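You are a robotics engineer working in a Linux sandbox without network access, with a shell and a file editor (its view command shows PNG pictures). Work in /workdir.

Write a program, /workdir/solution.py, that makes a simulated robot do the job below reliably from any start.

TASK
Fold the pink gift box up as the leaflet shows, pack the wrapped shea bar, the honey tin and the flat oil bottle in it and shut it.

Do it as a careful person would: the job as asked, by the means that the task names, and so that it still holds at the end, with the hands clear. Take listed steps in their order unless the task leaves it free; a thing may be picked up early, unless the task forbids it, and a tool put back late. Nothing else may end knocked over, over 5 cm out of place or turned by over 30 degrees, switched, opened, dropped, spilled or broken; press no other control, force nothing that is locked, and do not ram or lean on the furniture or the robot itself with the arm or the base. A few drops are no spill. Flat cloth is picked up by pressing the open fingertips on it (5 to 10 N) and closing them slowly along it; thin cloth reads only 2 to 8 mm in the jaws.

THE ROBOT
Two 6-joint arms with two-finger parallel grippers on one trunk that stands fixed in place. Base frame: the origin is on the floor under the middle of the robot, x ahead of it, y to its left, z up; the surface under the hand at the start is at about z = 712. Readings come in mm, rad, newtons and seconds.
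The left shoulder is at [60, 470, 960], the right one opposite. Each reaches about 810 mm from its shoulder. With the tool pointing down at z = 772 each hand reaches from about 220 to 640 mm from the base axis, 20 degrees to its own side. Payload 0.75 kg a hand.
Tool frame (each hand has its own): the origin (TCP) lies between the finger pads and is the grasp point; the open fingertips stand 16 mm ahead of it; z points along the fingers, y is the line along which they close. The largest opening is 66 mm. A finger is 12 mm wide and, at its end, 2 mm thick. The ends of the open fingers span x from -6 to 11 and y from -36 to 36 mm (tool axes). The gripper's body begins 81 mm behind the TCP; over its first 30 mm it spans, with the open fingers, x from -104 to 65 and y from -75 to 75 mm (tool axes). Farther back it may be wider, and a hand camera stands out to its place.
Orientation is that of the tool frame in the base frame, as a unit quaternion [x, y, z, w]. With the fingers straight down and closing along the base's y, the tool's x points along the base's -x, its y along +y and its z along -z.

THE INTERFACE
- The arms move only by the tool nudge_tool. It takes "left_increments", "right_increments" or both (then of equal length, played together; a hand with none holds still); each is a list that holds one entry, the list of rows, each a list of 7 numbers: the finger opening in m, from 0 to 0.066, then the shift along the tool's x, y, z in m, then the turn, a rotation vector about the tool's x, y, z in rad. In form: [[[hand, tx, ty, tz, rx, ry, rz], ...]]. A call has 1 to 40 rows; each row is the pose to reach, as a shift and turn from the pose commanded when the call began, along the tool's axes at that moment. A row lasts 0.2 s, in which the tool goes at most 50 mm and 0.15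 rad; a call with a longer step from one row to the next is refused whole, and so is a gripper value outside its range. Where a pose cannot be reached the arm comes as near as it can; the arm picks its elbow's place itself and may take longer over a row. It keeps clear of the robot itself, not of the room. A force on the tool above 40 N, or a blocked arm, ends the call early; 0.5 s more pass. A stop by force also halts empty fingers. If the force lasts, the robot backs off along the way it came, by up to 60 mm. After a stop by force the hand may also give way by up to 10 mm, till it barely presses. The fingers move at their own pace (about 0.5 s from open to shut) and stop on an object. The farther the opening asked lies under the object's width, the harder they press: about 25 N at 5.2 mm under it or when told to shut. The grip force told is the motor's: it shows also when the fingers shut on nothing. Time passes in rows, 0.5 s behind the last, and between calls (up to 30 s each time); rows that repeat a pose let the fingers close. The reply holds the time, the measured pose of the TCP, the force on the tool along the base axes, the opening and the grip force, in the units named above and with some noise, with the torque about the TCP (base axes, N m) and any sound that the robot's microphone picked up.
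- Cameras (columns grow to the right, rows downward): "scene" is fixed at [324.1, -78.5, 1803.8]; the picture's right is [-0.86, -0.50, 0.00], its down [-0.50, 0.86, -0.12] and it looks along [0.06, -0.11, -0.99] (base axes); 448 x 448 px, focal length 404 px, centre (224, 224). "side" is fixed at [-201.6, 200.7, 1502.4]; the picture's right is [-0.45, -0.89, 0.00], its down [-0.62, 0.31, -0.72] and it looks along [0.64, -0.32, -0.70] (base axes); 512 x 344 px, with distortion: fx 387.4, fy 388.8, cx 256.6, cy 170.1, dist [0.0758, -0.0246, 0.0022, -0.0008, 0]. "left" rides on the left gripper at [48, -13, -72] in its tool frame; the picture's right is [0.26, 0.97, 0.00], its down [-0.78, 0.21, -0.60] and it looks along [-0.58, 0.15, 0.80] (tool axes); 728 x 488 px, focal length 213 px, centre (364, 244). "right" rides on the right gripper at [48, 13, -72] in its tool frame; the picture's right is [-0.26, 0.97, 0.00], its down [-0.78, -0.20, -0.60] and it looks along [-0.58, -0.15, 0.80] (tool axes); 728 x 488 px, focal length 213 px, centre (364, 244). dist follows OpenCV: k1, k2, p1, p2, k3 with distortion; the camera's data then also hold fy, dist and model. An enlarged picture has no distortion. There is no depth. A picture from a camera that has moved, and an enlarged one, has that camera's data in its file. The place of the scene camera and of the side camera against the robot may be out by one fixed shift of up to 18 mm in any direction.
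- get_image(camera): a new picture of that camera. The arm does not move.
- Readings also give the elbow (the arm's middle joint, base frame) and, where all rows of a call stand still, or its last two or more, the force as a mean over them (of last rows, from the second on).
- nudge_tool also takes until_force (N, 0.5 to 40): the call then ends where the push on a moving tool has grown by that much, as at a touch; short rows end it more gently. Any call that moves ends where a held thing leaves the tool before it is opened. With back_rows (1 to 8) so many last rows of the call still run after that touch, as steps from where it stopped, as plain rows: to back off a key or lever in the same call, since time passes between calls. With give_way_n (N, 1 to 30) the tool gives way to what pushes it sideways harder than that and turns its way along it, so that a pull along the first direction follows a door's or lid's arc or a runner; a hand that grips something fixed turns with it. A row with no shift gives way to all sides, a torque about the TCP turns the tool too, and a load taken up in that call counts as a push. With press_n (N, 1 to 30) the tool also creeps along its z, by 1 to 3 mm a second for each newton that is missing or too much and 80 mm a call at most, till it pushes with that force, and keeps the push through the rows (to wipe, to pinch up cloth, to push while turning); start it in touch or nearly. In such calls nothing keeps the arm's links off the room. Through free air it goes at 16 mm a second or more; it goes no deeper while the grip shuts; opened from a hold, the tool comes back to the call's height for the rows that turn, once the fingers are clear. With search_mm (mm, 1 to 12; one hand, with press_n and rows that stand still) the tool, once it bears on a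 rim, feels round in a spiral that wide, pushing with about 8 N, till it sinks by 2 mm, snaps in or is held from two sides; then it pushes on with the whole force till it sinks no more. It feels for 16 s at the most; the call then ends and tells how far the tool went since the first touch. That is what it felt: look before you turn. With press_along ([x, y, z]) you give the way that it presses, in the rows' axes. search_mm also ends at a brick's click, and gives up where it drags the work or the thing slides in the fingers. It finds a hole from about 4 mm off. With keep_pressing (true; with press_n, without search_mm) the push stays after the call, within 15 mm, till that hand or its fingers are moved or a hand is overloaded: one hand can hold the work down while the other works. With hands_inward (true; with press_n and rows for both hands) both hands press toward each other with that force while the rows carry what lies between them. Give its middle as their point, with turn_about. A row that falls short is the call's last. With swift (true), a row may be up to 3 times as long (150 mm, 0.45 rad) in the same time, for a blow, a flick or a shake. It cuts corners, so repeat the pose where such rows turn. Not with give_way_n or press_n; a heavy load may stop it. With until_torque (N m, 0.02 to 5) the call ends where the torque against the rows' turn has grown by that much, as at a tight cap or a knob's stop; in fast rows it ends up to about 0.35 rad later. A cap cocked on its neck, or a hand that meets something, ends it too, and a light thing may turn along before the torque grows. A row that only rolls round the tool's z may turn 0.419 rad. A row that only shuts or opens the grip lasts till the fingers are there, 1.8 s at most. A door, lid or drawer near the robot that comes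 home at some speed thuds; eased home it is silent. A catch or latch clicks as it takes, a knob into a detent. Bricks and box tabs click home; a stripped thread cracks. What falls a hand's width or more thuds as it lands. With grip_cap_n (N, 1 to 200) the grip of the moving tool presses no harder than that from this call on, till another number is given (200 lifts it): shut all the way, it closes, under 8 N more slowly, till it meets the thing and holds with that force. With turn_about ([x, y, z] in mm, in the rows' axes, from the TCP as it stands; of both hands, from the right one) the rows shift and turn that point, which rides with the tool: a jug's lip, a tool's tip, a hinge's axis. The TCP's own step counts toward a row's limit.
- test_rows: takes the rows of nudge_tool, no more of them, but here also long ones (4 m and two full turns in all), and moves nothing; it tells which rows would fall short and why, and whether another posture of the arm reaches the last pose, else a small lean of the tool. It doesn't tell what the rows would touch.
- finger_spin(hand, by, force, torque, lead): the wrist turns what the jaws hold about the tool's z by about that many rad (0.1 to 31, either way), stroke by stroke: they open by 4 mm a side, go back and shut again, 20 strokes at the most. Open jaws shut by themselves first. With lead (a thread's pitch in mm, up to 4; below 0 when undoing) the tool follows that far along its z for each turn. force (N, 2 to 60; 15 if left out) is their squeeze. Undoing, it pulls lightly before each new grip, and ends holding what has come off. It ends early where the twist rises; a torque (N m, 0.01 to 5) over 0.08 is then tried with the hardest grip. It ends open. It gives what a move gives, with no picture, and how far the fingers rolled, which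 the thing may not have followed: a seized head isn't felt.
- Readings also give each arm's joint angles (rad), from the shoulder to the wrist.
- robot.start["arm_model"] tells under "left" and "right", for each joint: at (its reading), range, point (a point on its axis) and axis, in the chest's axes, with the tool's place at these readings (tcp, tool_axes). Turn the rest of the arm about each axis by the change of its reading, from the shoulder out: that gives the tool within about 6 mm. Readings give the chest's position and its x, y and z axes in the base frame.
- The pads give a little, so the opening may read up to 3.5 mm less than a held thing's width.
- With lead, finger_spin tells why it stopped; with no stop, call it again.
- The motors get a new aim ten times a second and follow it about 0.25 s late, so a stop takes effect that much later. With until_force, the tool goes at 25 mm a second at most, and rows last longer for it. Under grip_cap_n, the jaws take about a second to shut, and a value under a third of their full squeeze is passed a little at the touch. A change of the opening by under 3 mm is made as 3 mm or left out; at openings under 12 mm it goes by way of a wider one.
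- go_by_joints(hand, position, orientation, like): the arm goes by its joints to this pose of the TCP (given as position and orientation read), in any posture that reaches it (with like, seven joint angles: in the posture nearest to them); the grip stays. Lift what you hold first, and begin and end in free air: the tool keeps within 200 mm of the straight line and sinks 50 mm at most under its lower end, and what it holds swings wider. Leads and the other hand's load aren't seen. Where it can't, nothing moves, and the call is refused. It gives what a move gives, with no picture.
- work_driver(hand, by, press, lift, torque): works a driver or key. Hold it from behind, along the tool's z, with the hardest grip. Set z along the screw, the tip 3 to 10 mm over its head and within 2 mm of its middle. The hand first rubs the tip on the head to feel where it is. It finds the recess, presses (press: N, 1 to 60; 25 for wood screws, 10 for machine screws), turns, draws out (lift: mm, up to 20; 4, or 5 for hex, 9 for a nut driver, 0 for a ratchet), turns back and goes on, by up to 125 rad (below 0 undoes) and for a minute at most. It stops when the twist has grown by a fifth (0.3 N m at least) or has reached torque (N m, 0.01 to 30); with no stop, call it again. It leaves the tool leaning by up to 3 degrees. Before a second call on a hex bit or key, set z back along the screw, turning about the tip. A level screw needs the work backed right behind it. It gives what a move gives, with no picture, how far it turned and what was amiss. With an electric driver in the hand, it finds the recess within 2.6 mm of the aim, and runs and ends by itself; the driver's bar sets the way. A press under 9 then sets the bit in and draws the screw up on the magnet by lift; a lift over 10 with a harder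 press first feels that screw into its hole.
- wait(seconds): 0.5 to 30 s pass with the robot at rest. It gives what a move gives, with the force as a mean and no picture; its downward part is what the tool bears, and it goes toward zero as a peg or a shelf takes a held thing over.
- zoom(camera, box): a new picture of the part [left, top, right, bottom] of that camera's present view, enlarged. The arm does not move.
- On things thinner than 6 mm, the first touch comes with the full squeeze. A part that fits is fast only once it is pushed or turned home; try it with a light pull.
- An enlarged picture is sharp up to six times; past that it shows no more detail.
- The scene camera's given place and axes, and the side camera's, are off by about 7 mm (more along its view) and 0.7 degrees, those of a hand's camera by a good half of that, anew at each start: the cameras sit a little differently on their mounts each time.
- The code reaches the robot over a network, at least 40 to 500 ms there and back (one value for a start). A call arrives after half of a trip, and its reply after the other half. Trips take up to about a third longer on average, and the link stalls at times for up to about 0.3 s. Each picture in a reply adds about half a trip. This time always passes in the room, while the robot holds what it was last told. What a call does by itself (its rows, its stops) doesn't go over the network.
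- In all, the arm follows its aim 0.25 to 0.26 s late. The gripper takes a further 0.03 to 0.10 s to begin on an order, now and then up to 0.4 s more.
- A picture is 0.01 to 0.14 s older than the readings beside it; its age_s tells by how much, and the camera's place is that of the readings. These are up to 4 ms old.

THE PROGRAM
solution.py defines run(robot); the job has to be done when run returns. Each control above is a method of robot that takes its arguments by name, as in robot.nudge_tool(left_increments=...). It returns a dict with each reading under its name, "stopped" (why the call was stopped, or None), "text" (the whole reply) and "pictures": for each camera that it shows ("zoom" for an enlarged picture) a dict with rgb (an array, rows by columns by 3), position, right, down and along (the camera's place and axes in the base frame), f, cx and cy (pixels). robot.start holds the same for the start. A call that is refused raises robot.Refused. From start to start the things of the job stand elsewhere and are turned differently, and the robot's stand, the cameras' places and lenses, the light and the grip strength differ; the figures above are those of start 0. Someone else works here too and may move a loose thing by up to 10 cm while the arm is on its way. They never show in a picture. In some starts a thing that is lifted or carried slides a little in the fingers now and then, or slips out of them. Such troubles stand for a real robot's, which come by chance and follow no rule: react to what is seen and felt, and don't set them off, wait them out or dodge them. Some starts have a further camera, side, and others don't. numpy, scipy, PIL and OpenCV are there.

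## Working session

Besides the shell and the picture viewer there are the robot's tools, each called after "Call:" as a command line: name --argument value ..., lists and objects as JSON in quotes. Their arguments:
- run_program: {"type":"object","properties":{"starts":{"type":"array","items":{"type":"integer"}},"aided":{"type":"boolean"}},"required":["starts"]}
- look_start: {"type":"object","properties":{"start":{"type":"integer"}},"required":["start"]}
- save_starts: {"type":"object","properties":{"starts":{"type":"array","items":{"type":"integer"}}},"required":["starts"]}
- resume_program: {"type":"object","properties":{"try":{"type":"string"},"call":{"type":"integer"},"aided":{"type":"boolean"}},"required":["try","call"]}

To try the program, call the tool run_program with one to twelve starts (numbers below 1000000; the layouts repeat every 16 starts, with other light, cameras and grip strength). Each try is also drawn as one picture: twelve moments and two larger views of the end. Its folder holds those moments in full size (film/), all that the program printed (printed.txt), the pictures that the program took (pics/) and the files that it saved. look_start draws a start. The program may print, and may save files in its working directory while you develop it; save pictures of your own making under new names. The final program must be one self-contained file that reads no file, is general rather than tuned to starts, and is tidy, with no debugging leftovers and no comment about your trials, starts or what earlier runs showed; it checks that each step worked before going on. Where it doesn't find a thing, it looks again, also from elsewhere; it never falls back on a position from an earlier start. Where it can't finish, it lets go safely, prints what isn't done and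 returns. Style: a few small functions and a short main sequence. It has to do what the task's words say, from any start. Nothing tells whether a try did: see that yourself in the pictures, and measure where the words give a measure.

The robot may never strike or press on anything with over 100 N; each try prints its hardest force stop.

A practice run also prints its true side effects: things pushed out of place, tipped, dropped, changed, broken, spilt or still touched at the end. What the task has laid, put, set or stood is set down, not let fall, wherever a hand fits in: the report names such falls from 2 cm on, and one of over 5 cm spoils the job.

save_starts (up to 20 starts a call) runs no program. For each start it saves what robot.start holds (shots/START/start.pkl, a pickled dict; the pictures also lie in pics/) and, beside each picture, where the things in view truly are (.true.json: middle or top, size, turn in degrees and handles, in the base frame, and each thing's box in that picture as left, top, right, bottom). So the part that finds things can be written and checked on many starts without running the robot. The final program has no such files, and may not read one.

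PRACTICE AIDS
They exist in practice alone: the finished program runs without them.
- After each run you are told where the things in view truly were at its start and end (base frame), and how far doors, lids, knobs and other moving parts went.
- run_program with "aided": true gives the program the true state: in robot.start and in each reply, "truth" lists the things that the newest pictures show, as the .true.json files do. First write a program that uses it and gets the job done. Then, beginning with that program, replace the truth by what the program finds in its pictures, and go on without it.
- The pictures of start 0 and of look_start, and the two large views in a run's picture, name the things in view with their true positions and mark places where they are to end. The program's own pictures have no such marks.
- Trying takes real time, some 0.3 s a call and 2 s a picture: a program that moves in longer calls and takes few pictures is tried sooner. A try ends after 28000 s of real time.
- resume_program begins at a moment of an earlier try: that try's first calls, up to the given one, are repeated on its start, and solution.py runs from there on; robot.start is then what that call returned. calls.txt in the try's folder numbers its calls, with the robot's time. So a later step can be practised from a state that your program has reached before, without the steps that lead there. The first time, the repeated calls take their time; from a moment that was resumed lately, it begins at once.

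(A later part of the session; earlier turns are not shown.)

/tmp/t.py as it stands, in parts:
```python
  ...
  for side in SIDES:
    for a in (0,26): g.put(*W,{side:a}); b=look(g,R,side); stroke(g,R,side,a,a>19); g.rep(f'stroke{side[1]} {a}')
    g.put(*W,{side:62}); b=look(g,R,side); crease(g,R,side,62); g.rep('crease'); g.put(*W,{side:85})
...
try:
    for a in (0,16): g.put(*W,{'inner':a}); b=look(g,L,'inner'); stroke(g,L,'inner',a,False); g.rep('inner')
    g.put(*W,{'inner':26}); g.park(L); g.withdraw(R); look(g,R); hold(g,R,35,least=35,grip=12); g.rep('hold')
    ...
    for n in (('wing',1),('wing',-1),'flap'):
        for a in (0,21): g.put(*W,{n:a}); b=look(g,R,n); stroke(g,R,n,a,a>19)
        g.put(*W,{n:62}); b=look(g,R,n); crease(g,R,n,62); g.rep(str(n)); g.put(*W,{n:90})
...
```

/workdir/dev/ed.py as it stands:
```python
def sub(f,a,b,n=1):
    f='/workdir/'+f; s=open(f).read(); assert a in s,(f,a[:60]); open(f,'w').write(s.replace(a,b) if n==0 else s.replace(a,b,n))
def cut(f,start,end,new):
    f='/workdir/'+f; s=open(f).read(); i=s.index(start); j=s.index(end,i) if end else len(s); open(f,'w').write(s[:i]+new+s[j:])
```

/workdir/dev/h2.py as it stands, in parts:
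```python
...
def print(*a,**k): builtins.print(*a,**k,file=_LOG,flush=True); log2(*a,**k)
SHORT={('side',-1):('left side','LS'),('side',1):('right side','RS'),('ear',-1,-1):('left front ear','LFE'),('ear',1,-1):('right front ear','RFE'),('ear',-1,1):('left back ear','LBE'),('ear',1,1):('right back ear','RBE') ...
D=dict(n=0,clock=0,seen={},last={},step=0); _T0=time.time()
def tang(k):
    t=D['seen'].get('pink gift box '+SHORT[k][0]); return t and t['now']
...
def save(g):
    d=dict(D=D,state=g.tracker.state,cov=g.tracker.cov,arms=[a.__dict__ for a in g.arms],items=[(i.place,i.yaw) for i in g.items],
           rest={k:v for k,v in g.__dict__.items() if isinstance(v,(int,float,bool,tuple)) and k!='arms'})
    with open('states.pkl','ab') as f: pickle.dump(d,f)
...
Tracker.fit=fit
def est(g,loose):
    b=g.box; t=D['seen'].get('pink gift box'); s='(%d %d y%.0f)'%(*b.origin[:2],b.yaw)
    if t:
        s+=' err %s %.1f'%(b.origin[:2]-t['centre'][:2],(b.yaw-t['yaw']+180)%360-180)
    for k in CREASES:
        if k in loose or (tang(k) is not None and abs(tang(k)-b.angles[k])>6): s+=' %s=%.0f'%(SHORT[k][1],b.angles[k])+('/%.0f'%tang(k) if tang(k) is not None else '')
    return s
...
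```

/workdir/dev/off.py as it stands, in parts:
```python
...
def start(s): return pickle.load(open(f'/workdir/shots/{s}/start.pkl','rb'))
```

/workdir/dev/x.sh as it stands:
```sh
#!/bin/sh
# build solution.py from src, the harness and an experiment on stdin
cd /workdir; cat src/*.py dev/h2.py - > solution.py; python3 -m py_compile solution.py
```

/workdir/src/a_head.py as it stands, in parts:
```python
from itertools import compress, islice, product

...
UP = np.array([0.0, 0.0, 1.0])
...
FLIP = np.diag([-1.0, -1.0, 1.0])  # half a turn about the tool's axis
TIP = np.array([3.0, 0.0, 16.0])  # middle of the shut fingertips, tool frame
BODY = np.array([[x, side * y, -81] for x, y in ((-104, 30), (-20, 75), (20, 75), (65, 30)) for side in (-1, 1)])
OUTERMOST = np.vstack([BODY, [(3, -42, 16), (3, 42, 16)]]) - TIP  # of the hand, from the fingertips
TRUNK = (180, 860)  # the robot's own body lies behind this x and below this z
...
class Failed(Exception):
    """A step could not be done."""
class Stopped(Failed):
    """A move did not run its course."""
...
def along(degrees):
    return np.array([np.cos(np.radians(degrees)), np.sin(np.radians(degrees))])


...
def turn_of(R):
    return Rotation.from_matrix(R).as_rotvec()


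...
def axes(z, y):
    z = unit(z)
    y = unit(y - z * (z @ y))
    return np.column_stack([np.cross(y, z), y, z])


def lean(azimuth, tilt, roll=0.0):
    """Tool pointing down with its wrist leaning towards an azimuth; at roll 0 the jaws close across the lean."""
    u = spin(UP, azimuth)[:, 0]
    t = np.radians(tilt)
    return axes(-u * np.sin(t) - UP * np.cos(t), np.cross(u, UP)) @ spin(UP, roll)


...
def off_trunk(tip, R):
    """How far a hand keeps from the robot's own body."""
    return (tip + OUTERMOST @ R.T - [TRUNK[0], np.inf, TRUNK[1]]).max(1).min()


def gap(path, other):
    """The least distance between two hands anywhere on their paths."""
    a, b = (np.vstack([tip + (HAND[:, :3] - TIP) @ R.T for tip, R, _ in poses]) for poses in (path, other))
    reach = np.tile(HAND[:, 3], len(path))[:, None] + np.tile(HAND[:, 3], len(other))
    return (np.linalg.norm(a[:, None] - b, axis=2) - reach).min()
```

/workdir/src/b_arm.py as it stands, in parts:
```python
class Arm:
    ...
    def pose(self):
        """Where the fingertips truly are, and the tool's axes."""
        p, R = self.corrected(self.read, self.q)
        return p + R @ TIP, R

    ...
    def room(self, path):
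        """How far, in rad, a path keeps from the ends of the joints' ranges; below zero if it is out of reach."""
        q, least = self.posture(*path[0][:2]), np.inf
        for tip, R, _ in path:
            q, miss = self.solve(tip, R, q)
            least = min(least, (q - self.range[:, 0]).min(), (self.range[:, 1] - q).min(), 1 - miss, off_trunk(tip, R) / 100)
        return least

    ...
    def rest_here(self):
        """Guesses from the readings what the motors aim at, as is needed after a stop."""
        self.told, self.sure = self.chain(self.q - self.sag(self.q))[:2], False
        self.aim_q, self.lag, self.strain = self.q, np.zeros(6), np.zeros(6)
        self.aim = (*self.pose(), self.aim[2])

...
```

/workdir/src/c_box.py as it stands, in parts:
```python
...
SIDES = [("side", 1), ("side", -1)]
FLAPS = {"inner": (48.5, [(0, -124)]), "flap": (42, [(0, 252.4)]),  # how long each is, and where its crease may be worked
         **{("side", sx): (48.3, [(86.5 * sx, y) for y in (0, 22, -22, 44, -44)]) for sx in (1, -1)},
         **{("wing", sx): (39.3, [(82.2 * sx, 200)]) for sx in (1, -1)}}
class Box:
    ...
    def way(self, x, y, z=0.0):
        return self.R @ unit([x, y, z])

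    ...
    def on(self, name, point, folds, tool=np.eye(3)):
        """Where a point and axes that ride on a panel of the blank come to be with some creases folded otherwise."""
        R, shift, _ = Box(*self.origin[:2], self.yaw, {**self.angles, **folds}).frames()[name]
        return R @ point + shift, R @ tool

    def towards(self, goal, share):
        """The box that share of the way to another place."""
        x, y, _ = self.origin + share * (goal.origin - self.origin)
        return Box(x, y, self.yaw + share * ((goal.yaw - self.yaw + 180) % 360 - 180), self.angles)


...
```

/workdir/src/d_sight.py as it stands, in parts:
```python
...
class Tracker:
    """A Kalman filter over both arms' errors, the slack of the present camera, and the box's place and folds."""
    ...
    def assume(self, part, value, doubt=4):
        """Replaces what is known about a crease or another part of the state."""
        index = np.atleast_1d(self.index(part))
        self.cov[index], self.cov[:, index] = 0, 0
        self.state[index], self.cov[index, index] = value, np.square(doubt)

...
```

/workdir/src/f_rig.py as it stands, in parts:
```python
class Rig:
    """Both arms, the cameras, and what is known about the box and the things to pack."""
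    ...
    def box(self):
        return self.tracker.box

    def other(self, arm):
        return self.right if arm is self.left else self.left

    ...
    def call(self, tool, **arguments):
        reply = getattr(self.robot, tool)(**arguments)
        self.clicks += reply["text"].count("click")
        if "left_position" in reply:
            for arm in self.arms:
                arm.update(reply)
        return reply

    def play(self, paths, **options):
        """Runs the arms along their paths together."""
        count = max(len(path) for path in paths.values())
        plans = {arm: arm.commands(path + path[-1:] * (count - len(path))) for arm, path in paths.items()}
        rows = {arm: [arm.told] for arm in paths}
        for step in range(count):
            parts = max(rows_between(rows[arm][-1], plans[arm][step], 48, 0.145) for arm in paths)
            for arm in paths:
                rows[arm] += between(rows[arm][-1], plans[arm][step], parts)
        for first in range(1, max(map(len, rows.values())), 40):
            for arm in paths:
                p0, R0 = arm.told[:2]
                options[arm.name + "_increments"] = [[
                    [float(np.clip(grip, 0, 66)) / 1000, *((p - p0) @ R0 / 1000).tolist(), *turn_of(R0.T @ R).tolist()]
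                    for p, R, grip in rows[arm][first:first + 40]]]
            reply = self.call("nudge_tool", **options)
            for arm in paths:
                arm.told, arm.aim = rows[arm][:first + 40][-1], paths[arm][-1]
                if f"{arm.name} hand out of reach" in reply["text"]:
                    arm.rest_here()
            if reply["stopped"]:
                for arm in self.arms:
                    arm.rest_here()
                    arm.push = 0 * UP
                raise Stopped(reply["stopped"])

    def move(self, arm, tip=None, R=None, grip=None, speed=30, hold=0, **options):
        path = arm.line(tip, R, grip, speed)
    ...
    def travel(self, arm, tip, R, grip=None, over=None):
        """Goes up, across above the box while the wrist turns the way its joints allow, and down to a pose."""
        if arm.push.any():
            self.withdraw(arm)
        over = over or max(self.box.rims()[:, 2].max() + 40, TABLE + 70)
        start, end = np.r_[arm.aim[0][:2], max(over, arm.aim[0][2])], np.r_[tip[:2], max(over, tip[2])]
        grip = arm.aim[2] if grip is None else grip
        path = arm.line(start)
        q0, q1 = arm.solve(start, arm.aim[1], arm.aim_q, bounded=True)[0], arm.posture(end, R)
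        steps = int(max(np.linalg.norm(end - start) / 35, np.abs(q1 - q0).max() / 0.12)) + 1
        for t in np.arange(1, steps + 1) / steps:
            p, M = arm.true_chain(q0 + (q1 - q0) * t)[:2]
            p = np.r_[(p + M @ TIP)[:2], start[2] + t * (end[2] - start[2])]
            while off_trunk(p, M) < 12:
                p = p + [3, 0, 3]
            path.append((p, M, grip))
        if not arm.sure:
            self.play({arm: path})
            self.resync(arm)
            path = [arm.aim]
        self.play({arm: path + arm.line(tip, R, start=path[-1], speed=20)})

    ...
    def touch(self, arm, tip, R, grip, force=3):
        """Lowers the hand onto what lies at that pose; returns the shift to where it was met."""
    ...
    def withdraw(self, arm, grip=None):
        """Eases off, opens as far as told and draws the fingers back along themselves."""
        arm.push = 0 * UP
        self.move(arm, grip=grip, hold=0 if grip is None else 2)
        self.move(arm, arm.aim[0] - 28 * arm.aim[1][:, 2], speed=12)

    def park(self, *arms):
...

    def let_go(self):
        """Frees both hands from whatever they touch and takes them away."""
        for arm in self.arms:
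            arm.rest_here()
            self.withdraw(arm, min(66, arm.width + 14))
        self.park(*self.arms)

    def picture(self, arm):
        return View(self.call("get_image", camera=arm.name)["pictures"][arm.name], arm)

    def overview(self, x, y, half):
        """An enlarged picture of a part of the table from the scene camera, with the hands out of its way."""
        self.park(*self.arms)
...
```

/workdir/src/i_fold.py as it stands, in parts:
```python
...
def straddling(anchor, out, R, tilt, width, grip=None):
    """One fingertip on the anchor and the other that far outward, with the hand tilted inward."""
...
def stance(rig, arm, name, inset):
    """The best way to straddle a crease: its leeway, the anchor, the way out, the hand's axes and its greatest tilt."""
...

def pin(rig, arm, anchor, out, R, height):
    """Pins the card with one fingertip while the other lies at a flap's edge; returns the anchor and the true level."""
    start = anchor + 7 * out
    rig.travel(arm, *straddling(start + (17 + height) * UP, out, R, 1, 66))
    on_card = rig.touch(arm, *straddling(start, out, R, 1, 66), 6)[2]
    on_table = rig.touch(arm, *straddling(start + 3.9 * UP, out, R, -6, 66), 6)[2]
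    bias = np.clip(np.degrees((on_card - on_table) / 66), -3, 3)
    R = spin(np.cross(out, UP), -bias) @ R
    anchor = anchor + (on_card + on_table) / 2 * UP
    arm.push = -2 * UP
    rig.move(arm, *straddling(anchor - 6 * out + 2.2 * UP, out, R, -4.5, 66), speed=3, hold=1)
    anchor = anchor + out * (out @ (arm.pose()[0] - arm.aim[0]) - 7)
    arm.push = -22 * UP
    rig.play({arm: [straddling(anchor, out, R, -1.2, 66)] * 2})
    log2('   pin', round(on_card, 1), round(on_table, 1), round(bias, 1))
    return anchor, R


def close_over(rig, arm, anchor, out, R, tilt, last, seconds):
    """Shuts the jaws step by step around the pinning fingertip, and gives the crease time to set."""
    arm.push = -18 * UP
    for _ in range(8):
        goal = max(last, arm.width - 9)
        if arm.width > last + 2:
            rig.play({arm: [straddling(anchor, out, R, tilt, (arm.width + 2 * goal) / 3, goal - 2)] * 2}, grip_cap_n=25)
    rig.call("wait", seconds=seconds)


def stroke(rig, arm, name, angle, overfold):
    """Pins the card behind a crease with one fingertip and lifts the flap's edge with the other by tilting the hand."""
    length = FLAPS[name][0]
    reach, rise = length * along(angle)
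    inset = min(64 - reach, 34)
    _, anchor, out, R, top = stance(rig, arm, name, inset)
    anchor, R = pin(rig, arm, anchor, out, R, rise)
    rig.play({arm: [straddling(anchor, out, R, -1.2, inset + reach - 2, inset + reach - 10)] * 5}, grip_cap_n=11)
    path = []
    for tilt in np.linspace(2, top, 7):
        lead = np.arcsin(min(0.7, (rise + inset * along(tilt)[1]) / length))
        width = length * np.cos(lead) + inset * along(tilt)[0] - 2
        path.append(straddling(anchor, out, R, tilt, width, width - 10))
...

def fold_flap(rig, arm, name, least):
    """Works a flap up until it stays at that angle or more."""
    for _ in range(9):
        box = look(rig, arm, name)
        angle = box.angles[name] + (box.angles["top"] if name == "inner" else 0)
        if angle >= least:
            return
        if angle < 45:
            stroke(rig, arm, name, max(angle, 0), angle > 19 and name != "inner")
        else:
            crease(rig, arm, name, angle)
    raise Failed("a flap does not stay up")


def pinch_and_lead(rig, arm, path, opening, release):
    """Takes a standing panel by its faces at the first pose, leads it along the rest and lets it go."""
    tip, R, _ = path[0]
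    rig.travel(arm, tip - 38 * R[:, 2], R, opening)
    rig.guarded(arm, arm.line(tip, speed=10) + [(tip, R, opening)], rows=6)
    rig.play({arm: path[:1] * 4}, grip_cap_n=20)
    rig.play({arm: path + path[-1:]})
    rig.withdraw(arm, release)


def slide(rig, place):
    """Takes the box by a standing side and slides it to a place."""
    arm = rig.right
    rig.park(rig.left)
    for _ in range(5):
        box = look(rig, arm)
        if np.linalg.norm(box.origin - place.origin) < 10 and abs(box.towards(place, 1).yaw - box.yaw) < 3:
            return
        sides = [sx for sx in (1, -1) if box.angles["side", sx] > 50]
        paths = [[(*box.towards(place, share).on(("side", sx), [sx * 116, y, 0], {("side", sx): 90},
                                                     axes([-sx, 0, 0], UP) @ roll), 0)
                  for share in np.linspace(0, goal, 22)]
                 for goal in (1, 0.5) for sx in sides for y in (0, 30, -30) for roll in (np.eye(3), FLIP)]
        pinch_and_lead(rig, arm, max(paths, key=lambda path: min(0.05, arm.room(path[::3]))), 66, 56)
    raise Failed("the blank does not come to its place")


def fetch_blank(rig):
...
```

View /tmp/m.png

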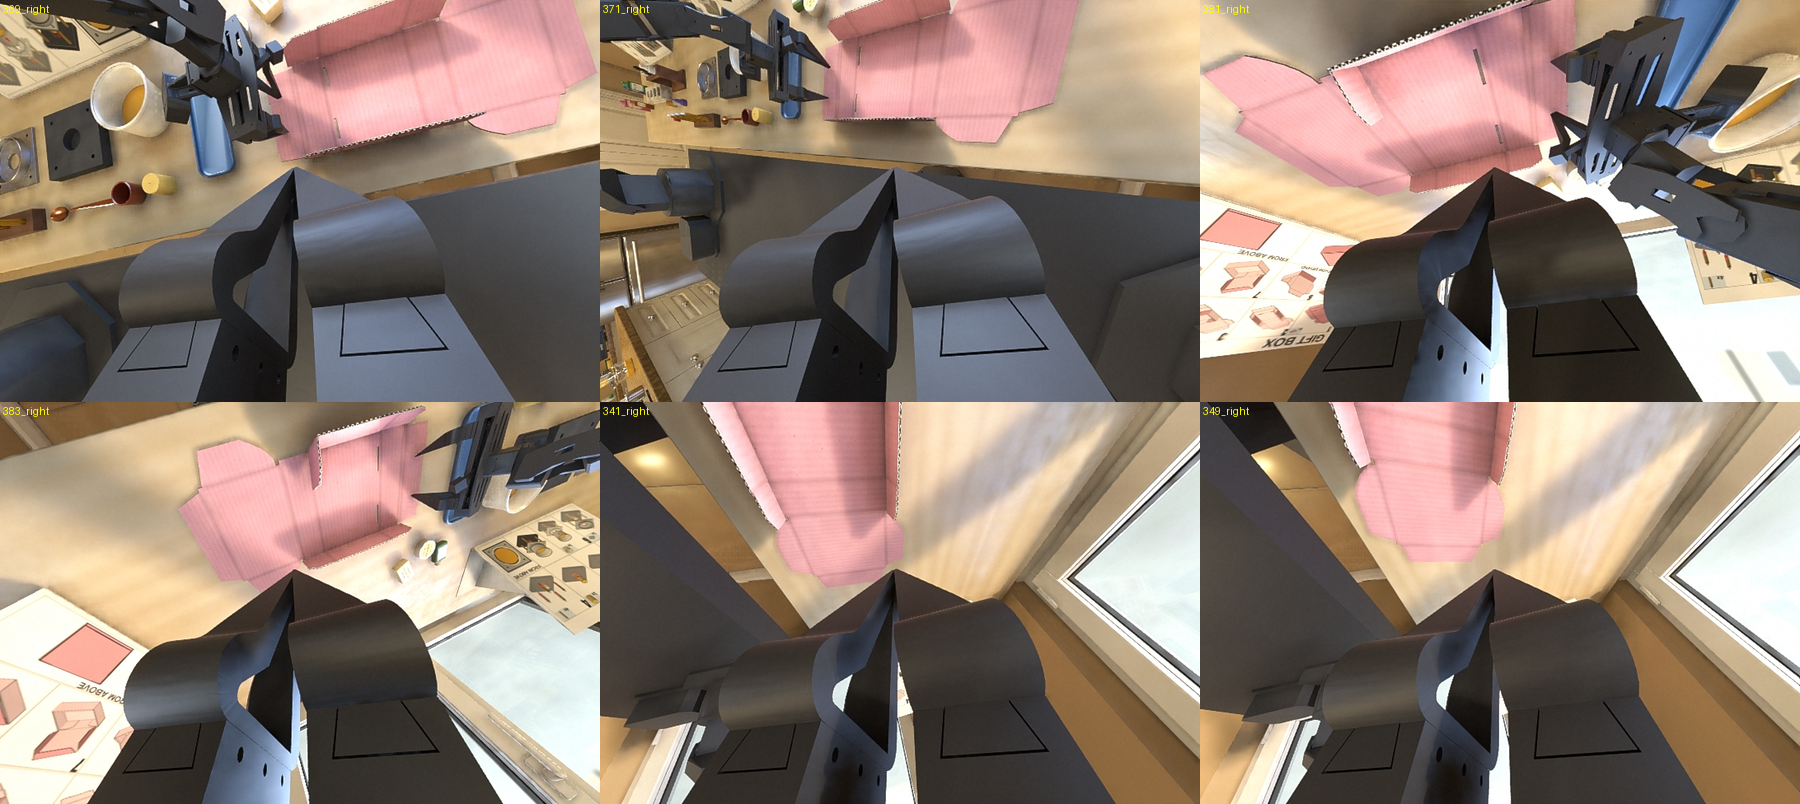

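```bash
cd /workdir; awk '$1>=193 && $1<=203 || $1>=266 && $1<=276 || $1>=249 && $1<=260' runs/059_start15/log2.txt | grep -v "travel" | cut -c1-170; echo;  awk '$1>=352 && $1<=366' runs/059_start11/log2.txt | cut -c1-170;  awk '$1>=133 && $1<=140' runs/059_start0/log2.txt | cut -c1-170
```

```text
194 R 515s touch/crease [80.   3.8  8.8] e [ 2.   3.8 -1.2] F [-2 -3  1] w 65.9 0N (396 -102 714 y-179 t0) RS=49
195 R 516s touch/crease [80.4  4.5  2. ] e [ 2.3  4.5 -1. ] F [-3 -4  6] w 65.9 0N (396 -102 713 y-179 t0)
196 R 518s crease/fold_flap [74.4  4.2 17.9] e [ 0.7  4.2 -1.6] F [ -8 -10  26] w 63.6 0N RS=72
197 R 520s close_over/crease [70.9  3.4 15.1] e [ 1.   3.4 -2.3] F [ -7 -10  24] w 50.3 0N RS=88
198 R 521s close_over/crease [66.9  3.1 11.5] e [ 2.6  3.1 -2.5] F [-8 -8 23] w 37.8 0N RS=103
199 R 523s close_over/crease [61.6  3.1  8.8] e [ 2.8  3.1 -2.1] F [-8 -8 24] w 25.7 0N RS=121
200 R 525s close_over/crease [60.6  2.6  7.2] e [ 6.9  2.6 -0.8] F [-11 -11  27] w 17.9 7N RS=139 RFE=-7 RBE=-7
202 R 530s crease/fold_flap [73.2 -1.2 29.2] e [-0.4 -1.2  1.8] F [ 3  2 -2] w 65.9 0N (397 -101 714 y-179 t0) RS=79 RFE=1 RBE=1
203 R 531s crease/fold_flap [56.6 -2.4 81. ] e [-2.  -2.4  2.7] F [-1  1 -1] w 65.9 0N 
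203 550s look right RS (394 -98 y182) err [-2.8  2.7] 0.9 RS=77/79
249 R 656s touch/pin [-102.8   45.3    3.5] e [ 2.4  1.3 -7. ] F [-5 -3  2] w 65.9 0N (387 -101 714 y178 t0)
250 R 657s touch/pin [-103.3   45.4    3.4] e [ 1.9  1.4 -0. ] F [-10  -6  11] w 64.7 0N 
251 R 660s pin/stroke [-93.   44.5   1.7] e [-0.7  0.5 -0.4] F [ 5  4 -2] w 65.9 0N 
252 R 661s pin/stroke [-93.3  45.1   2.1] e [-1.2  1.1  0.2] F [ 7  4 24] w 65.5 0N (387 -101 713 y178 t0) LS=30
253 R 663s stroke/fold_flap [-88.5  45.1   2.4] e [1.6 1.1 0.5] F [ 8  4 12] w 56.2 3N LS=46
254 R 666s stroke/fold_flap [-78.2  45.2  13.8] e [ 3.3  1.2 -2.7] F [ 5  4 12] w 42.1 0N LS=92
255 R 667s close_over/stroke [-75.2  46.8  11.4] e [-0.5  2.8 -1.2] F [6 4 7] w 31.2 0N LS=103
256 R 669s close_over/stroke [-72.   48.1   9.1] e [-1.5  4.1 -1. ] F [6 1 6] w 22.2 1N LS=113
258 R 675s stroke/fold_flap [-87.   43.3  23.3] e [ 0.7 -0.7  3.2] F [-1 -1  0] w 65.9 0N LS=65
259 R 676s withdraw/stroke [-88.2  42.6  24. ] e [-0.5 -1.4  3.9] F [ 0  0 -2] w 65.9 0N 
260 R 678s withdraw/stroke [-72.5  43.5  44.1] e [ 0.9 -0.5 -0.1] F [ 2  2 -2] w 65.9 0N 
260 691s look right LS (385 -98 y179) err [-1.9  2.3] 0.8 LS=66/65
266 R 700s touch/crease [-75.4  45.    7.9] e [ 3.1  1.  -2.1] F [-3 -3  1] w 65.9 0N 
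267 R 702s touch/crease [-75.6  44.7   2.4] e [ 2.9  0.7 -0.6] F [-2 -1  5] w 65.9 0N 
268 R 704s crease/fold_flap [-70.1  45.1  18.9] e [ 3.9  1.1 -1. ] F [ 1  2 14] w 65.1 0N LS=83
269 R 705s close_over/crease [-68.3  46.5  16.5] e [ 2.8  2.5 -1.7] F [ 2  1 11] w 53.4 0N LS=95
270 R 707s close_over/crease [-65.9  47.7  13.6] e [ 0.1  3.7 -1.7] F [5 3 9] w 41.7 0N LS=106
271 R 708s close_over/crease [-62.9  49.1  11.2] e [-2.   5.1 -1.1] F [5 3 6] w 31.2 1N LS=120
272 R 710s close_over/crease [-61.3  49.1  10.2] e [-4.9  5.1  0.4] F [7 2 8] w 21.4 5N (386 -101 713 y178 t0) LS=137 LFE=-2 LBE=-2
273 R 712s close_over/crease [-61.5  49.6  10.7] e [-8.   5.6  2.6] F [ 7  2 11] w 17.2 5N (385 -101 713 y178 t0) LS=139 LFE=-5 LBE=-5
275 R 717s crease/fold_flap [-73.5  42.4  29.2] e [ 0.5 -1.6  1.3] F [ 0  0 -2] w 65.9 0N (384 -101 714 y177 t0) LS=81 LFE=0 LBE=0
276 R 718s crease/fold_flap [-57.5  44.1  79.9] e [1.6 0.1 1.1] F [ 2  2 -3] w 65.9 0N 
276 729s look right LS (381 -98 y179) err [-2.9  2.3] 1.6 LS=80/81

352 R 825s travel/crease [82.5  0.7 62.3] e [-0.1  0.7 -0.7] F [ 0 -1  2] w 66.0 0N 
353 R 826s touch/crease [84.1  3.4  8.2] e [ 1.6  3.4 -1.8] F [-2 -3  0] w 66.0 0N 
354 R 827s touch/crease [82.8  1.8  3.8] e [0.2 1.8 0.8] F [-2 -3 10] w 65.8 0N (396 -104 713 y-179 t0)
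355 R 829s crease/fold_flap [77.2  2.1 19.9] e [-0.9  2.1 -1.5] F [-6 -8 25] w 63.8 0N RS=77
356 R 830s close_over/crease [74.1  1.9 17.1] e [-0.5  1.9 -2.2] F [-6 -6 22] w 51.7 0N RS=91
357 R 831s close_over/crease [69.9  1.7 14. ] e [ 0.5  1.7 -2.2] F [-6 -6 23] w 38.9 0N RS=106
358 R 832s close_over/crease [66.1  1.5 11.1] e [ 2.3  1.5 -1.9] F [-8 -7 24] w 27.7 0N RS=122
359 R 834s close_over/crease [65.4  1.5  9.3] e [ 6.5  1.5 -0.9] F [-9 -9 28] w 19.4 7N RS=139 RFE=-9 RBE=-9
360 R 835s close_over/crease [65.6  1.1  8.8] e [ 8.8  1.1 -0.2] F [-12 -12  29] w 16.5 9N RS=144 RFE=-21 RBE=-21
362 R 838s crease/fold_flap [67.7  1.  10.8] e [0. 0. 0.] F [-1  0  5] w 23.3 2N (397 -103 713 y-179 t0) RS=125 RFE=-8 RBE=-8
363 L 840s withdraw/let_go [  -1.  -149.9    6.1] e [-0.  -0.3  0.2] F [-2  3  2] w 65.8 0N RS=127
364 L 841s withdraw/let_go [   1.3 -156.5   29.3] e [ 2.5  0.2 -3.8] F [ 3 -2 -2] w 65.8 0N 
365 R 842s withdraw/let_go [70.6 -0.9 14.1] e [ 1.6 -1.2  3.3] F [-2  0  5] w 34.3 0N (401 -102 713 y-179 t0) RS=105
366 R 843s withdraw/let_go [54.5  0.4 32.7] e [ 0.2  0.6 -1.8] F [ 0 -1 -3] w 35.0 0N (423 -103 714 y179 t0) RS=88
133 R 310s pin/stroke [-95.4   1.5   4.8] e [-0.5  1.5 -0.2] F [ 2  2 -2] w 66.0 0N (246 -181 714 y-178 t0)
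134 R 311s pin/stroke [-95.2   1.5   4.3] e [-0.7  1.5 -0.4] F [ 3  2 27] w 66.0 0N (246 -181 713 y-178 t0) LS=19
135 R 312s stroke/fold_flap [-94.9   1.4   4.9] e [-2.4  1.4  0.2] F [ 6  3 16] w 65.4 10N LS=20
136 R 315s stroke/fold_flap [-87.2   1.1  19.6] e [-1.8  1.1 -0.6] F [ 5 -1 21] w 53.1 8N (245 -180 713 y-179 t0) LS=64
137 R 316s close_over/stroke [-87.1   2.6  17.3] e [-5.2  2.6 -0.9] F [ 7  1 12] w 44.4 6N (233 -183 713 y-178 t0) LS=52
138 R 317s close_over/stroke [-87.    2.8  18. ] e [-8.8  2.8  2. ] F [ 7 -2 22] w 40.2 17N (231 -183 713 y-178 t0)
139 R 318s close_over/stroke [-86.9   2.8  18.2] e [-10.5   2.8   3.3] F [ 8  1 24] w 39.6 25N 
140 R 324s close_over/stroke [-86.4   3.   18.4] e [-10.3   3.    3.7] F [ 8 -1 23] w 39.3 25N (230 -182 713 y-179 t0)
```

```bash
cd /workdir; awk '$1>=170 && $1<=181' runs/059_start0/log2.txt | cut -c1-150; dev/x.sh <<'E'
def run(robot):
    g=Rig(robot); arm=g.right; p0,R0=arm.told[:2]
    for y in (-180,-30):
      for roll in (0,90,180,270):
        s='y %d roll %d:'%(y,roll)
        for tilt in (-20,0,15,30,42):
            R=lean(180,tilt,roll)
            xs=list(range(400,180,-10))
            rows=[[0.066,*((np.array([x,y,728])-R@TIP-p0)@R0/1000).tolist(),*turn_of(R0.T@R).tolist()] for x in xs]
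            t=robot.test_rows(right_increments=[rows])['text']
            bad=[(int(a),b) for a,b in re.findall(r'row (\d+): ([^;)]*)',t)]
            bad=[(xs[a-1],b) for a,b in bad if 'body' in b]
            mine=next((x for x in xs if off_trunk(np.array([x,y,728]),R)<0),0)
            s+=' t%d: %s (mine %d)'%(tilt,bad[0][0] if bad else None,mine)
        print(s)
    print(t[:600])
E
```

```text
170 R 382s stroke/fold_flap [-90.6   0.2   4.8] e [-2.3  0.2  0. ] F [ 4  2 18] w 65.4 9N LS=32
171 R 384s stroke/fold_flap [-78.9  -0.2  14.8] e [0. 0. 0.] F [ 0  2 12] w 45.0 4N LS=84
172 R 385s close_over/stroke [-77.6   0.9  13. ] e [0. 0. 0.] F [1 2 7] w 34.5 2N (215 -184 713 y-178 t0) LS=82
173 R 386s close_over/stroke [-76.6   2.3  11.5] e [0. 0. 0.] F [2 0 6] w 24.6 3N (207 -186 713 y-177 t0) LS=79
175 R 391s stroke/fold_flap [-76.8   3.   11.2] e [0. 0. 0.] F [2 1 6] w 27.3 0N (206 -187 713 y-177 t0) LS=76
176 R 392s withdraw/stroke [-87.2   3.9  18.5] e [-10.4   0.9   7.3] F [ 5  0 21] w 63.3 0N (200 -186 713 y-178 t0) LS=42
177 R 393s withdraw/stroke [-86.    4.4  18.6] e [0. 0. 0.] F [ 7  2 13] w 63.9 0N (199 -186 713 y-178 t0)
178 R 394s travel/view_of [-79.5   6.3  18.4] e [0. 0. 0.] F [4 3 4] w 64.8 0N (192 -189 714 y-178 t0)
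180 R 396s travel/view_of [-73.1   4.8  39.5] e [0. 0. 0.] F [-1  2  6] w 9.3 25N (202 -177 713 y176 t0) LS=76
177 look right LS RAISED Failed('the box is not to be seen') (315 -464 931 y-70 t48) LS=60 RS=1 LFE=-1 RFE=1 FW=-2 WT=-1 IW=-1 BW=-24 LID=-62 FLAP=1
```

Call:
run_program --starts '[0]' --aided true

```text
start 0: the program ran to its end; ended at 5 s after 40 calls; force stops 0; side effects: none; picture: runs/061_start0/film.png
truly, at the start (base frame, mm): pink gift box middle [268.0, -178.0, 713.0], turned -177.0 degrees; wrapped shea bar middle [585.0, -80.0, 722.0], turned 46.0 degrees; pink gift box inside top [268.0, -179.0, 715.0], turned -177.0 degrees; honey tin middle [344.0, 89.0, 722.0], turned 95.0 degrees; flat oil bottle middle [454.0, 18.0, 721.0], turned 121.0 degrees; pink gift box left front ear middle [374.0, -75.0, 713.0], turned to -0.0 degrees (shut 90.0, open 0.0); pink gift box left back ear middle [383.0, -268.0, 713.0], turned to 0.0 degrees (shut 90.0, open 0.0); blue dish middle [346.0, 220.0, 719.0], turned 0.0 degrees; pink gift box left side middle [379.0, -172.0, 713.0], turned to 0.0 degrees (shut 90.0, open 0.0); pink gift box inner wall middle [261.0, -28.0, 713.0], turned to 0.0 degrees (shut 90.0, open 0.0); pink gift box left lid wing middle [377.0, -362.0, 713.0], turned to 0.0 degrees (shut 90.0, open 0.0); pink gift box wall top middle [262.0, -55.0, 713.0], turned to -0.0 degrees (shut 90.0, open 0.0); pink gift box front wall middle [264.0, -82.0, 713.0], turned to -0.0 degrees (shut 90.0, open 0.0); pink gift box back wall middle [273.0, -273.0, 713.0], turned to -0.0 degrees (shut 90.0, open 0.0); pink gift box lid middle [277.0, -364.0, 713.0], turned to -0.0 degrees (shut 90.0, open 0.0); white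 bowl middle [406.0, 350.0, 744.0], turned 0.0 degrees
truly, at the end (base frame, mm): pink gift box middle [268.0, -178.0, 713.0], turned -177.0 degrees; wrapped shea bar middle [585.0, -80.0, 722.0], turned 46.0 degrees; pink gift box inside top [268.0, -179.0, 715.0], turned -177.0 degrees; honey tin middle [344.0, 89.0, 722.0], turned 95.0 degrees; flat oil bottle middle [454.0, 18.0, 721.0], turned 121.0 degrees; pink gift box left front ear middle [374.0, -75.0, 713.0], turned to -0.0 degrees (shut 90.0, open 0.0); pink gift box left back ear middle [383.0, -268.0, 713.0], turned to 0.0 degrees (shut 90.0, open 0.0); blue dish middle [346.0, 220.0, 719.0], turned 0.0 degrees; pink gift box left side middle [379.0, -172.0, 713.0], turned to 0.0 degrees (shut 90.0, open 0.0); pink gift box inner wall middle [261.0, -28.0, 713.0], turned to 0.0 degrees (shut 90.0, open 0.0); pink gift box left lid wing middle [377.0, -362.0, 713.0], turned to 0.0 degrees (shut 90.0, open 0.0); pink gift box wall top middle [262.0, -55.0, 713.0], turned to -0.0 degrees (shut 90.0, open 0.0); pink gift box front wall middle [264.0, -82.0, 713.0], turned to -0.0 degrees (shut 90.0, open 0.0); pink gift box back wall middle [273.0, -273.0, 713.0], turned to -0.0 degrees (shut 90.0, open 0.0); pink gift box lid middle [277.0, -364.0, 713.0], turned to -0.0 degrees (shut 90.0, open 0.0); white bowl middle [406.0, 350.0, 744.0], turned 0.0 degrees
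truly, parts that move: pink gift box left front ear turns from 90 (shut) to 0 (open) degrees: -0 at the start, -0 to -0 on the way, -0 at the end; pink gift box left back ear turns from 90 (shut) to 0 (open) degrees: 0 at the start, 0 to 0 on the way, 0 at the end; pink gift box left side turns from 90 (shut) to 0 (open) degrees: 0 at the start, 0 to 0 on the way, 0 at the end; pink gift box inner wall turns from 90 (shut) to 0 (open) degrees: 0 at the start, 0 to 0 on the way, 0 at the end; pink gift box left lid wing turns from 90 (shut) to 0 (open) degrees: 0 at the start, 0 to 0 on the way, 0 at the end; pink gift box wall top turns from 90 (shut) to 0 (open) degrees: -0 at the start, -0 to -0 on the way, -0 at the end; pink gift box front wall turns from 90 (shut) to 0 (open) degrees: -0 at the start, -0 to -0 on the way, -0 at the end; pink gift box back wall turns from 90 (shut) to 0 (open) degrees: -0 at the start, -0 to -0 on the way, -0 at the end
```

```bash
cd /workdir; cat $(ls -d runs/* | tail -1)/log.txt
```

```text
y -180 roll 0: t-20: 190 (mine 200) t0: 230 (mine 240) t15: 260 (mine 260) t30: 270 (mine 280) t42: 320 (mine 290)
y -180 roll 90: t-20: 210 (mine 210) t0: 250 (mine 250) t15: None (mine 270) t30: None (mine 290) t42: None (mine 300)
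y -180 roll 180: t-20: None (mine 240) t0: 210 (mine 280) t15: 320 (mine 300) t30: 340 (mine 320) t42: 340 (mine 320)
y -180 roll 270: t-20: 210 (mine 210) t0: 250 (mine 250) t15: 270 (mine 270) t30: 290 (mine 290) t42: 320 (mine 300)
y -30 roll 0: t-20: None (mine 200) t0: 230 (mine 240) t15: 260 (mine 260) t30: 280 (mine 280) t42: 320 (mine 290)
y -30 roll 90: t-20: None (mine 210) t0: 250 (mine 250) t15: 270 (mine 270) t30: None (mine 290) t42: None (mine 300)
y -30 roll 180: t-20: None (mine 240) t0: 210 (mine 280) t15: 320 (mine 300) t30: 340 (mine 320) t42: 340 (mine 320)
y -30 roll 270: t-20: None (mine 210) t0: 250 (mine 250) t15: 270 (mine 270) t30: 290 (mine 290) t42: 320 (mine 300)
right hand would fall short: row 9, 10, 11, 12, 13, 14, 15, 16, 17, 18, 19, 20, 21, 22 (row 9: the arm would meet the robot's body; short by 7.0 mm and 0.0 rad; no clear posture reaches the last pose from here)
```

```bash
cd /workdir; cat runs/059_start15/pics/381_right.json | head -c 600; echo; python3 - <<'E'
import sys; sys.path.insert(0,'dev')
from ed import *
sub('src/a_head.py','''OUTERMOST = np.vstack([BODY, [(3, -42, 16), (3, 42, 16)]]) - TIP  # of the hand, from the fingertips''',
'''OUTERMOST = np.vstack([BODY, [(3, -42, 16), (3, 42, 16), (-108, 0, -135), (42, 0, -154), (0, 42, -154), (0, -42, -154)]]) - TIP''')
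sub('src/a_head.py','''def gap(path''','''def spared(tip, R, margin):
    """The nearest place above and ahead at which a hand keeps that far from the robot's own body."""
    return tip + max(0, margin - off_trunk(tip, R)) * np.array([1, 0, 1])


def gap(path''')
f='src/f_rig.py'
sub(f,'''            p = np.r_[(p + M @ TIP)[:2], start[2] + t * (end[2] - start[2])]
            while off_trunk(p, M) < 12:
                p = p + [3, 0, 3]
            path.append((p, M, grip))''','''            p = np.r_[(p + M @ TIP)[:2], start[2] + t * (end[2] - start[2])]
            path.append((spared(p, M, 12), M, grip))''')
sub(f,'''                if f"{arm.name} hand out of reach" in reply["text"]:
                    arm.rest_here()
            if reply["stopped"]:
                for arm in self.arms:
                    arm.rest_here()
                    arm.push = 0 * UP
                raise Stopped(reply["stopped"])''','''            if reply["stopped"] or "out of reach" in reply["text"]:
                for arm in self.arms:
                    arm.rest_here()
                    arm.push = 0 * UP
                raise Stopped(reply["stopped"] or "a pose was out of reach")''')
sub(f,'''        self.move(arm, arm.aim[0] - 28 * arm.aim[1][:, 2], speed=12)''','''        self.move(arm, spared(arm.aim[0] - 28 * arm.aim[1][:, 2], arm.aim[1], 3), speed=12)''')
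cut(f,'    def let_go(','    def picture(','''    def let_go(self):
        """Frees both hands from whatever they touch and takes them away."""
        for _ in range(3):
            with suppress(Stopped, self.robot.Refused):
                for arm in sorted(self.arms, key=lambda arm: arm.push.any()):
                    arm.rest_here()
                    arm.push = 0 * UP
                    self.move(arm, arm.aim[0] + 3 * UP, grip=min(66, arm.width + 14), hold=2)
                    self.move(arm, spared(arm.aim[0] + 20 * UP - 15 * arm.aim[1][:, 2], arm.aim[1], 12), grip=66, speed=5)
                return self.park(*self.arms)

''')
sub('src/a_head.py','from itertools','from contextlib import suppress\nfrom itertools')
f='src/i_fold.py'
cut(f,'def pin(','def fold_flap(','''def pin(rig, arm, anchor, out, R, height):
    """Pins the card with one fingertip while the other stands on the table at a flap's edge; returns the anchor."""
    rig.travel(arm, *straddling(anchor + 6 * out + (18 + height) * UP, out, R, -5, 66))
    anchor = anchor + rig.touch(arm, *straddling(anchor + 6 * out + 2.8 * UP, out, R, -5, 66), 6)
    arm.push = -2 * UP
    rig.move(arm, *straddling(anchor - 2 * out + 2.2 * UP, out, R, -4.5, 66), speed=3, hold=1)
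    anchor = anchor + out * (out @ (arm.pose()[0] - arm.aim[0]) - 3)
    arm.push = -22 * UP
    rig.play({arm: [straddling(anchor, out, R, -3, 66)] * 2})
    return anchor


def close_over(rig, arm, anchor, out, R, tilt, last, seconds):
    """Shuts the jaws step by step around the pinning fingertip while the flap yields, and lets its crease set."""
    for _ in range(8):
        goal = max(last, arm.width - 9)
        if arm.width > last + 2 and arm.squeeze < 3.5:
            rig.play({arm: [straddling(anchor, out, R, tilt, (arm.width + 2 * goal) / 3, goal - 2)] * 2}, grip_cap_n=8)
    rig.call("wait", seconds=seconds)


def release(rig, arm, anchor, out, R, tilt):
    """Unpins the card, lets the flap spring back as the jaws open, and draws the hand away."""
    arm.push = 0 * UP
    rig.move(arm, straddling(anchor + 2 * UP, out, R, tilt, arm.width)[0], grip=arm.width, hold=1)
    widths = np.linspace(arm.width, 66, 3 + int((66 - arm.width) / 8))[1:]
    rig.play({arm: [straddling(anchor + (4 + (width - arm.width) / 10) * UP, out, R, tilt, width) for width in widths]})
    rig.move(arm, spared(arm.aim[0] - 24 * arm.aim[1][:, 2] + 20 * UP, arm.aim[1], 3), speed=15)


def stroke(rig, arm, name, angle):
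    """Pins the card behind a crease with one fingertip and lifts the flap's edge with the other by tilting the hand."""
    length = FLAPS[name][0]
    reach, rise = length * along(angle)
    inset = min(64 - reach, 34)
    _, anchor, out, R, top = stance(rig, arm, name, inset)
    anchor, path = pin(rig, arm, anchor, out, R, rise), []
    for tilt in (*np.linspace(-3, -2.2, 5), *np.linspace(1, top, 6)):
        lead = np.arcsin(min(0.7, (rise + inset * along(tilt)[1]) / length))
        width = length * np.cos(lead) + inset * along(tilt)[0] - 2
        path.append(straddling(anchor, out, R, tilt, width, width - 10))
    rig.play({arm: path}, grip_cap_n=8)
    if angle > 19 and name != "inner":
        close_over(rig, arm, anchor, out, R, top, inset * along(110)[1] / along(110 - top)[1] + 4, 2)
    release(rig, arm, anchor, out, R, top)


def crease(rig, arm, name, angle):
    """Pins the card with one fingertip and bends a standing flap far over with the other."""
    length = FLAPS[name][0]
    inset = min(length - 2, 42, 60 - length * along(angle)[0])
    _, anchor, out, R, top = stance(rig, arm, name, inset)
    rig.travel(arm, *straddling(anchor + 60 * UP, out, R, 0, 66))
    anchor = anchor + rig.touch(arm, *straddling(anchor, out, R, 0, 66))
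    arm.push = -20 * UP
    rig.play({arm: [straddling(anchor, out, R, tilt, 66) for tilt in np.linspace(0, top, 7)]})
    close_over(rig, arm, anchor, out, R, top, inset * along(162)[1] / along(162 - top)[1], 5 if name in SIDES else 1)
    release(rig, arm, anchor, out, R, top)


''')
sub(f,'''stroke(rig, arm, name, max(angle, 0), angle > 19 and name != "inner")''','''stroke(rig, arm, name, max(angle, 0))''')
sub(f,'''def pinch_and_lead(rig, arm, path, opening, release):''','''def pinch_and_lead(rig, arm, path, opening, parting):''')
sub(f,'''    rig.withdraw(arm, release)''','''    rig.withdraw(arm, parting)''')
cut(f,'        sides = [sx for sx','    raise Failed("the blank does not come','''        sides = [sx for sx in (1, -1) if box.angles["side", sx] > 50]
        ways = [(goal, [(*box.towards(place, share).on(("side", sx), [sx * 116, y, 0], {("side", sx): 90},
                                                       axes([-sx, 0, 0], UP) @ roll), 0) for share in np.linspace(0, goal, 22)])
                for goal in (1, 0.5) for sx in sides for y in (0, 30, -30) for roll in (np.eye(3), FLIP)]
        goal, path = max(ways, key=lambda way: min(0.05, arm.room(way[1][::3])))
        pinch_and_lead(rig, arm, path, 66, 56)
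        there = box.towards(place, goal)
        rig.tracker.assume(Tracker.PLACE, [*there.origin[:2], there.yaw])
''')
sub('/../tmp/t.py','stroke(g,R,side,a,a>19)','stroke(g,R,side,a)'); sub('/../tmp/t.py',"stroke(g,L,'inner',a,False)","stroke(g,L,'inner',a)"); sub('/../tmp/t.py','stroke(g,R,n,a,a>19)','stroke(g,R,n,a)')
sub('dev/h2.py','def est(g,loose):','''_update=Tracker.update
def update(T,views,loose=()):
    with open('looks.pkl','ab') as f: pickle.dump(dict(n=D['n'],state=T.state.copy(),cov=T.cov.copy(),loose=loose,truth={k:tang(k) for k in SHORT},box=D['seen'].get('pink gift box'),
        views=[(v.arm and v.arm.name,v.reading,v.given[0]) for v in views]),f)
    return _update(T,views,loose)
Tracker.update=update
def est(g,loose):''')
E
cat > /tmp/s.py <<'E'
import cv2,numpy as np
from PIL import Image
out=[]
for n in ('381','383','369'):
    rgb=np.array(Image.open(f'/workdir/runs/059_start15/pics/{n}_right.png').convert('RGB'))
    L=np.log(cv2.GaussianBlur(rgb.astype(np.float32),(0,0),0.7)+8)[...,1]
    s=cv2.GaussianBlur(np.hypot(*np.gradient(L)),(0,0),1.2)
    out.append(np.clip(s/0.1*255,0,255).astype(np.uint8)[:260])
Image.fromarray(np.vstack(out)).resize((1092,1170)).save('/tmp/m.png')
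E
python3 /tmp/s.py
```

```text
{"position": [237.9, 61.5, 964.8], "right": [0.2575, 0.9636, 0.072], "down": [0.5168, -0.2003, 0.8324], "along": [0.8165, -0.1772, -0.5495], "f": 213.3, "cx": 364.0, "cy": 244.0, "age_s": 0.041}
```

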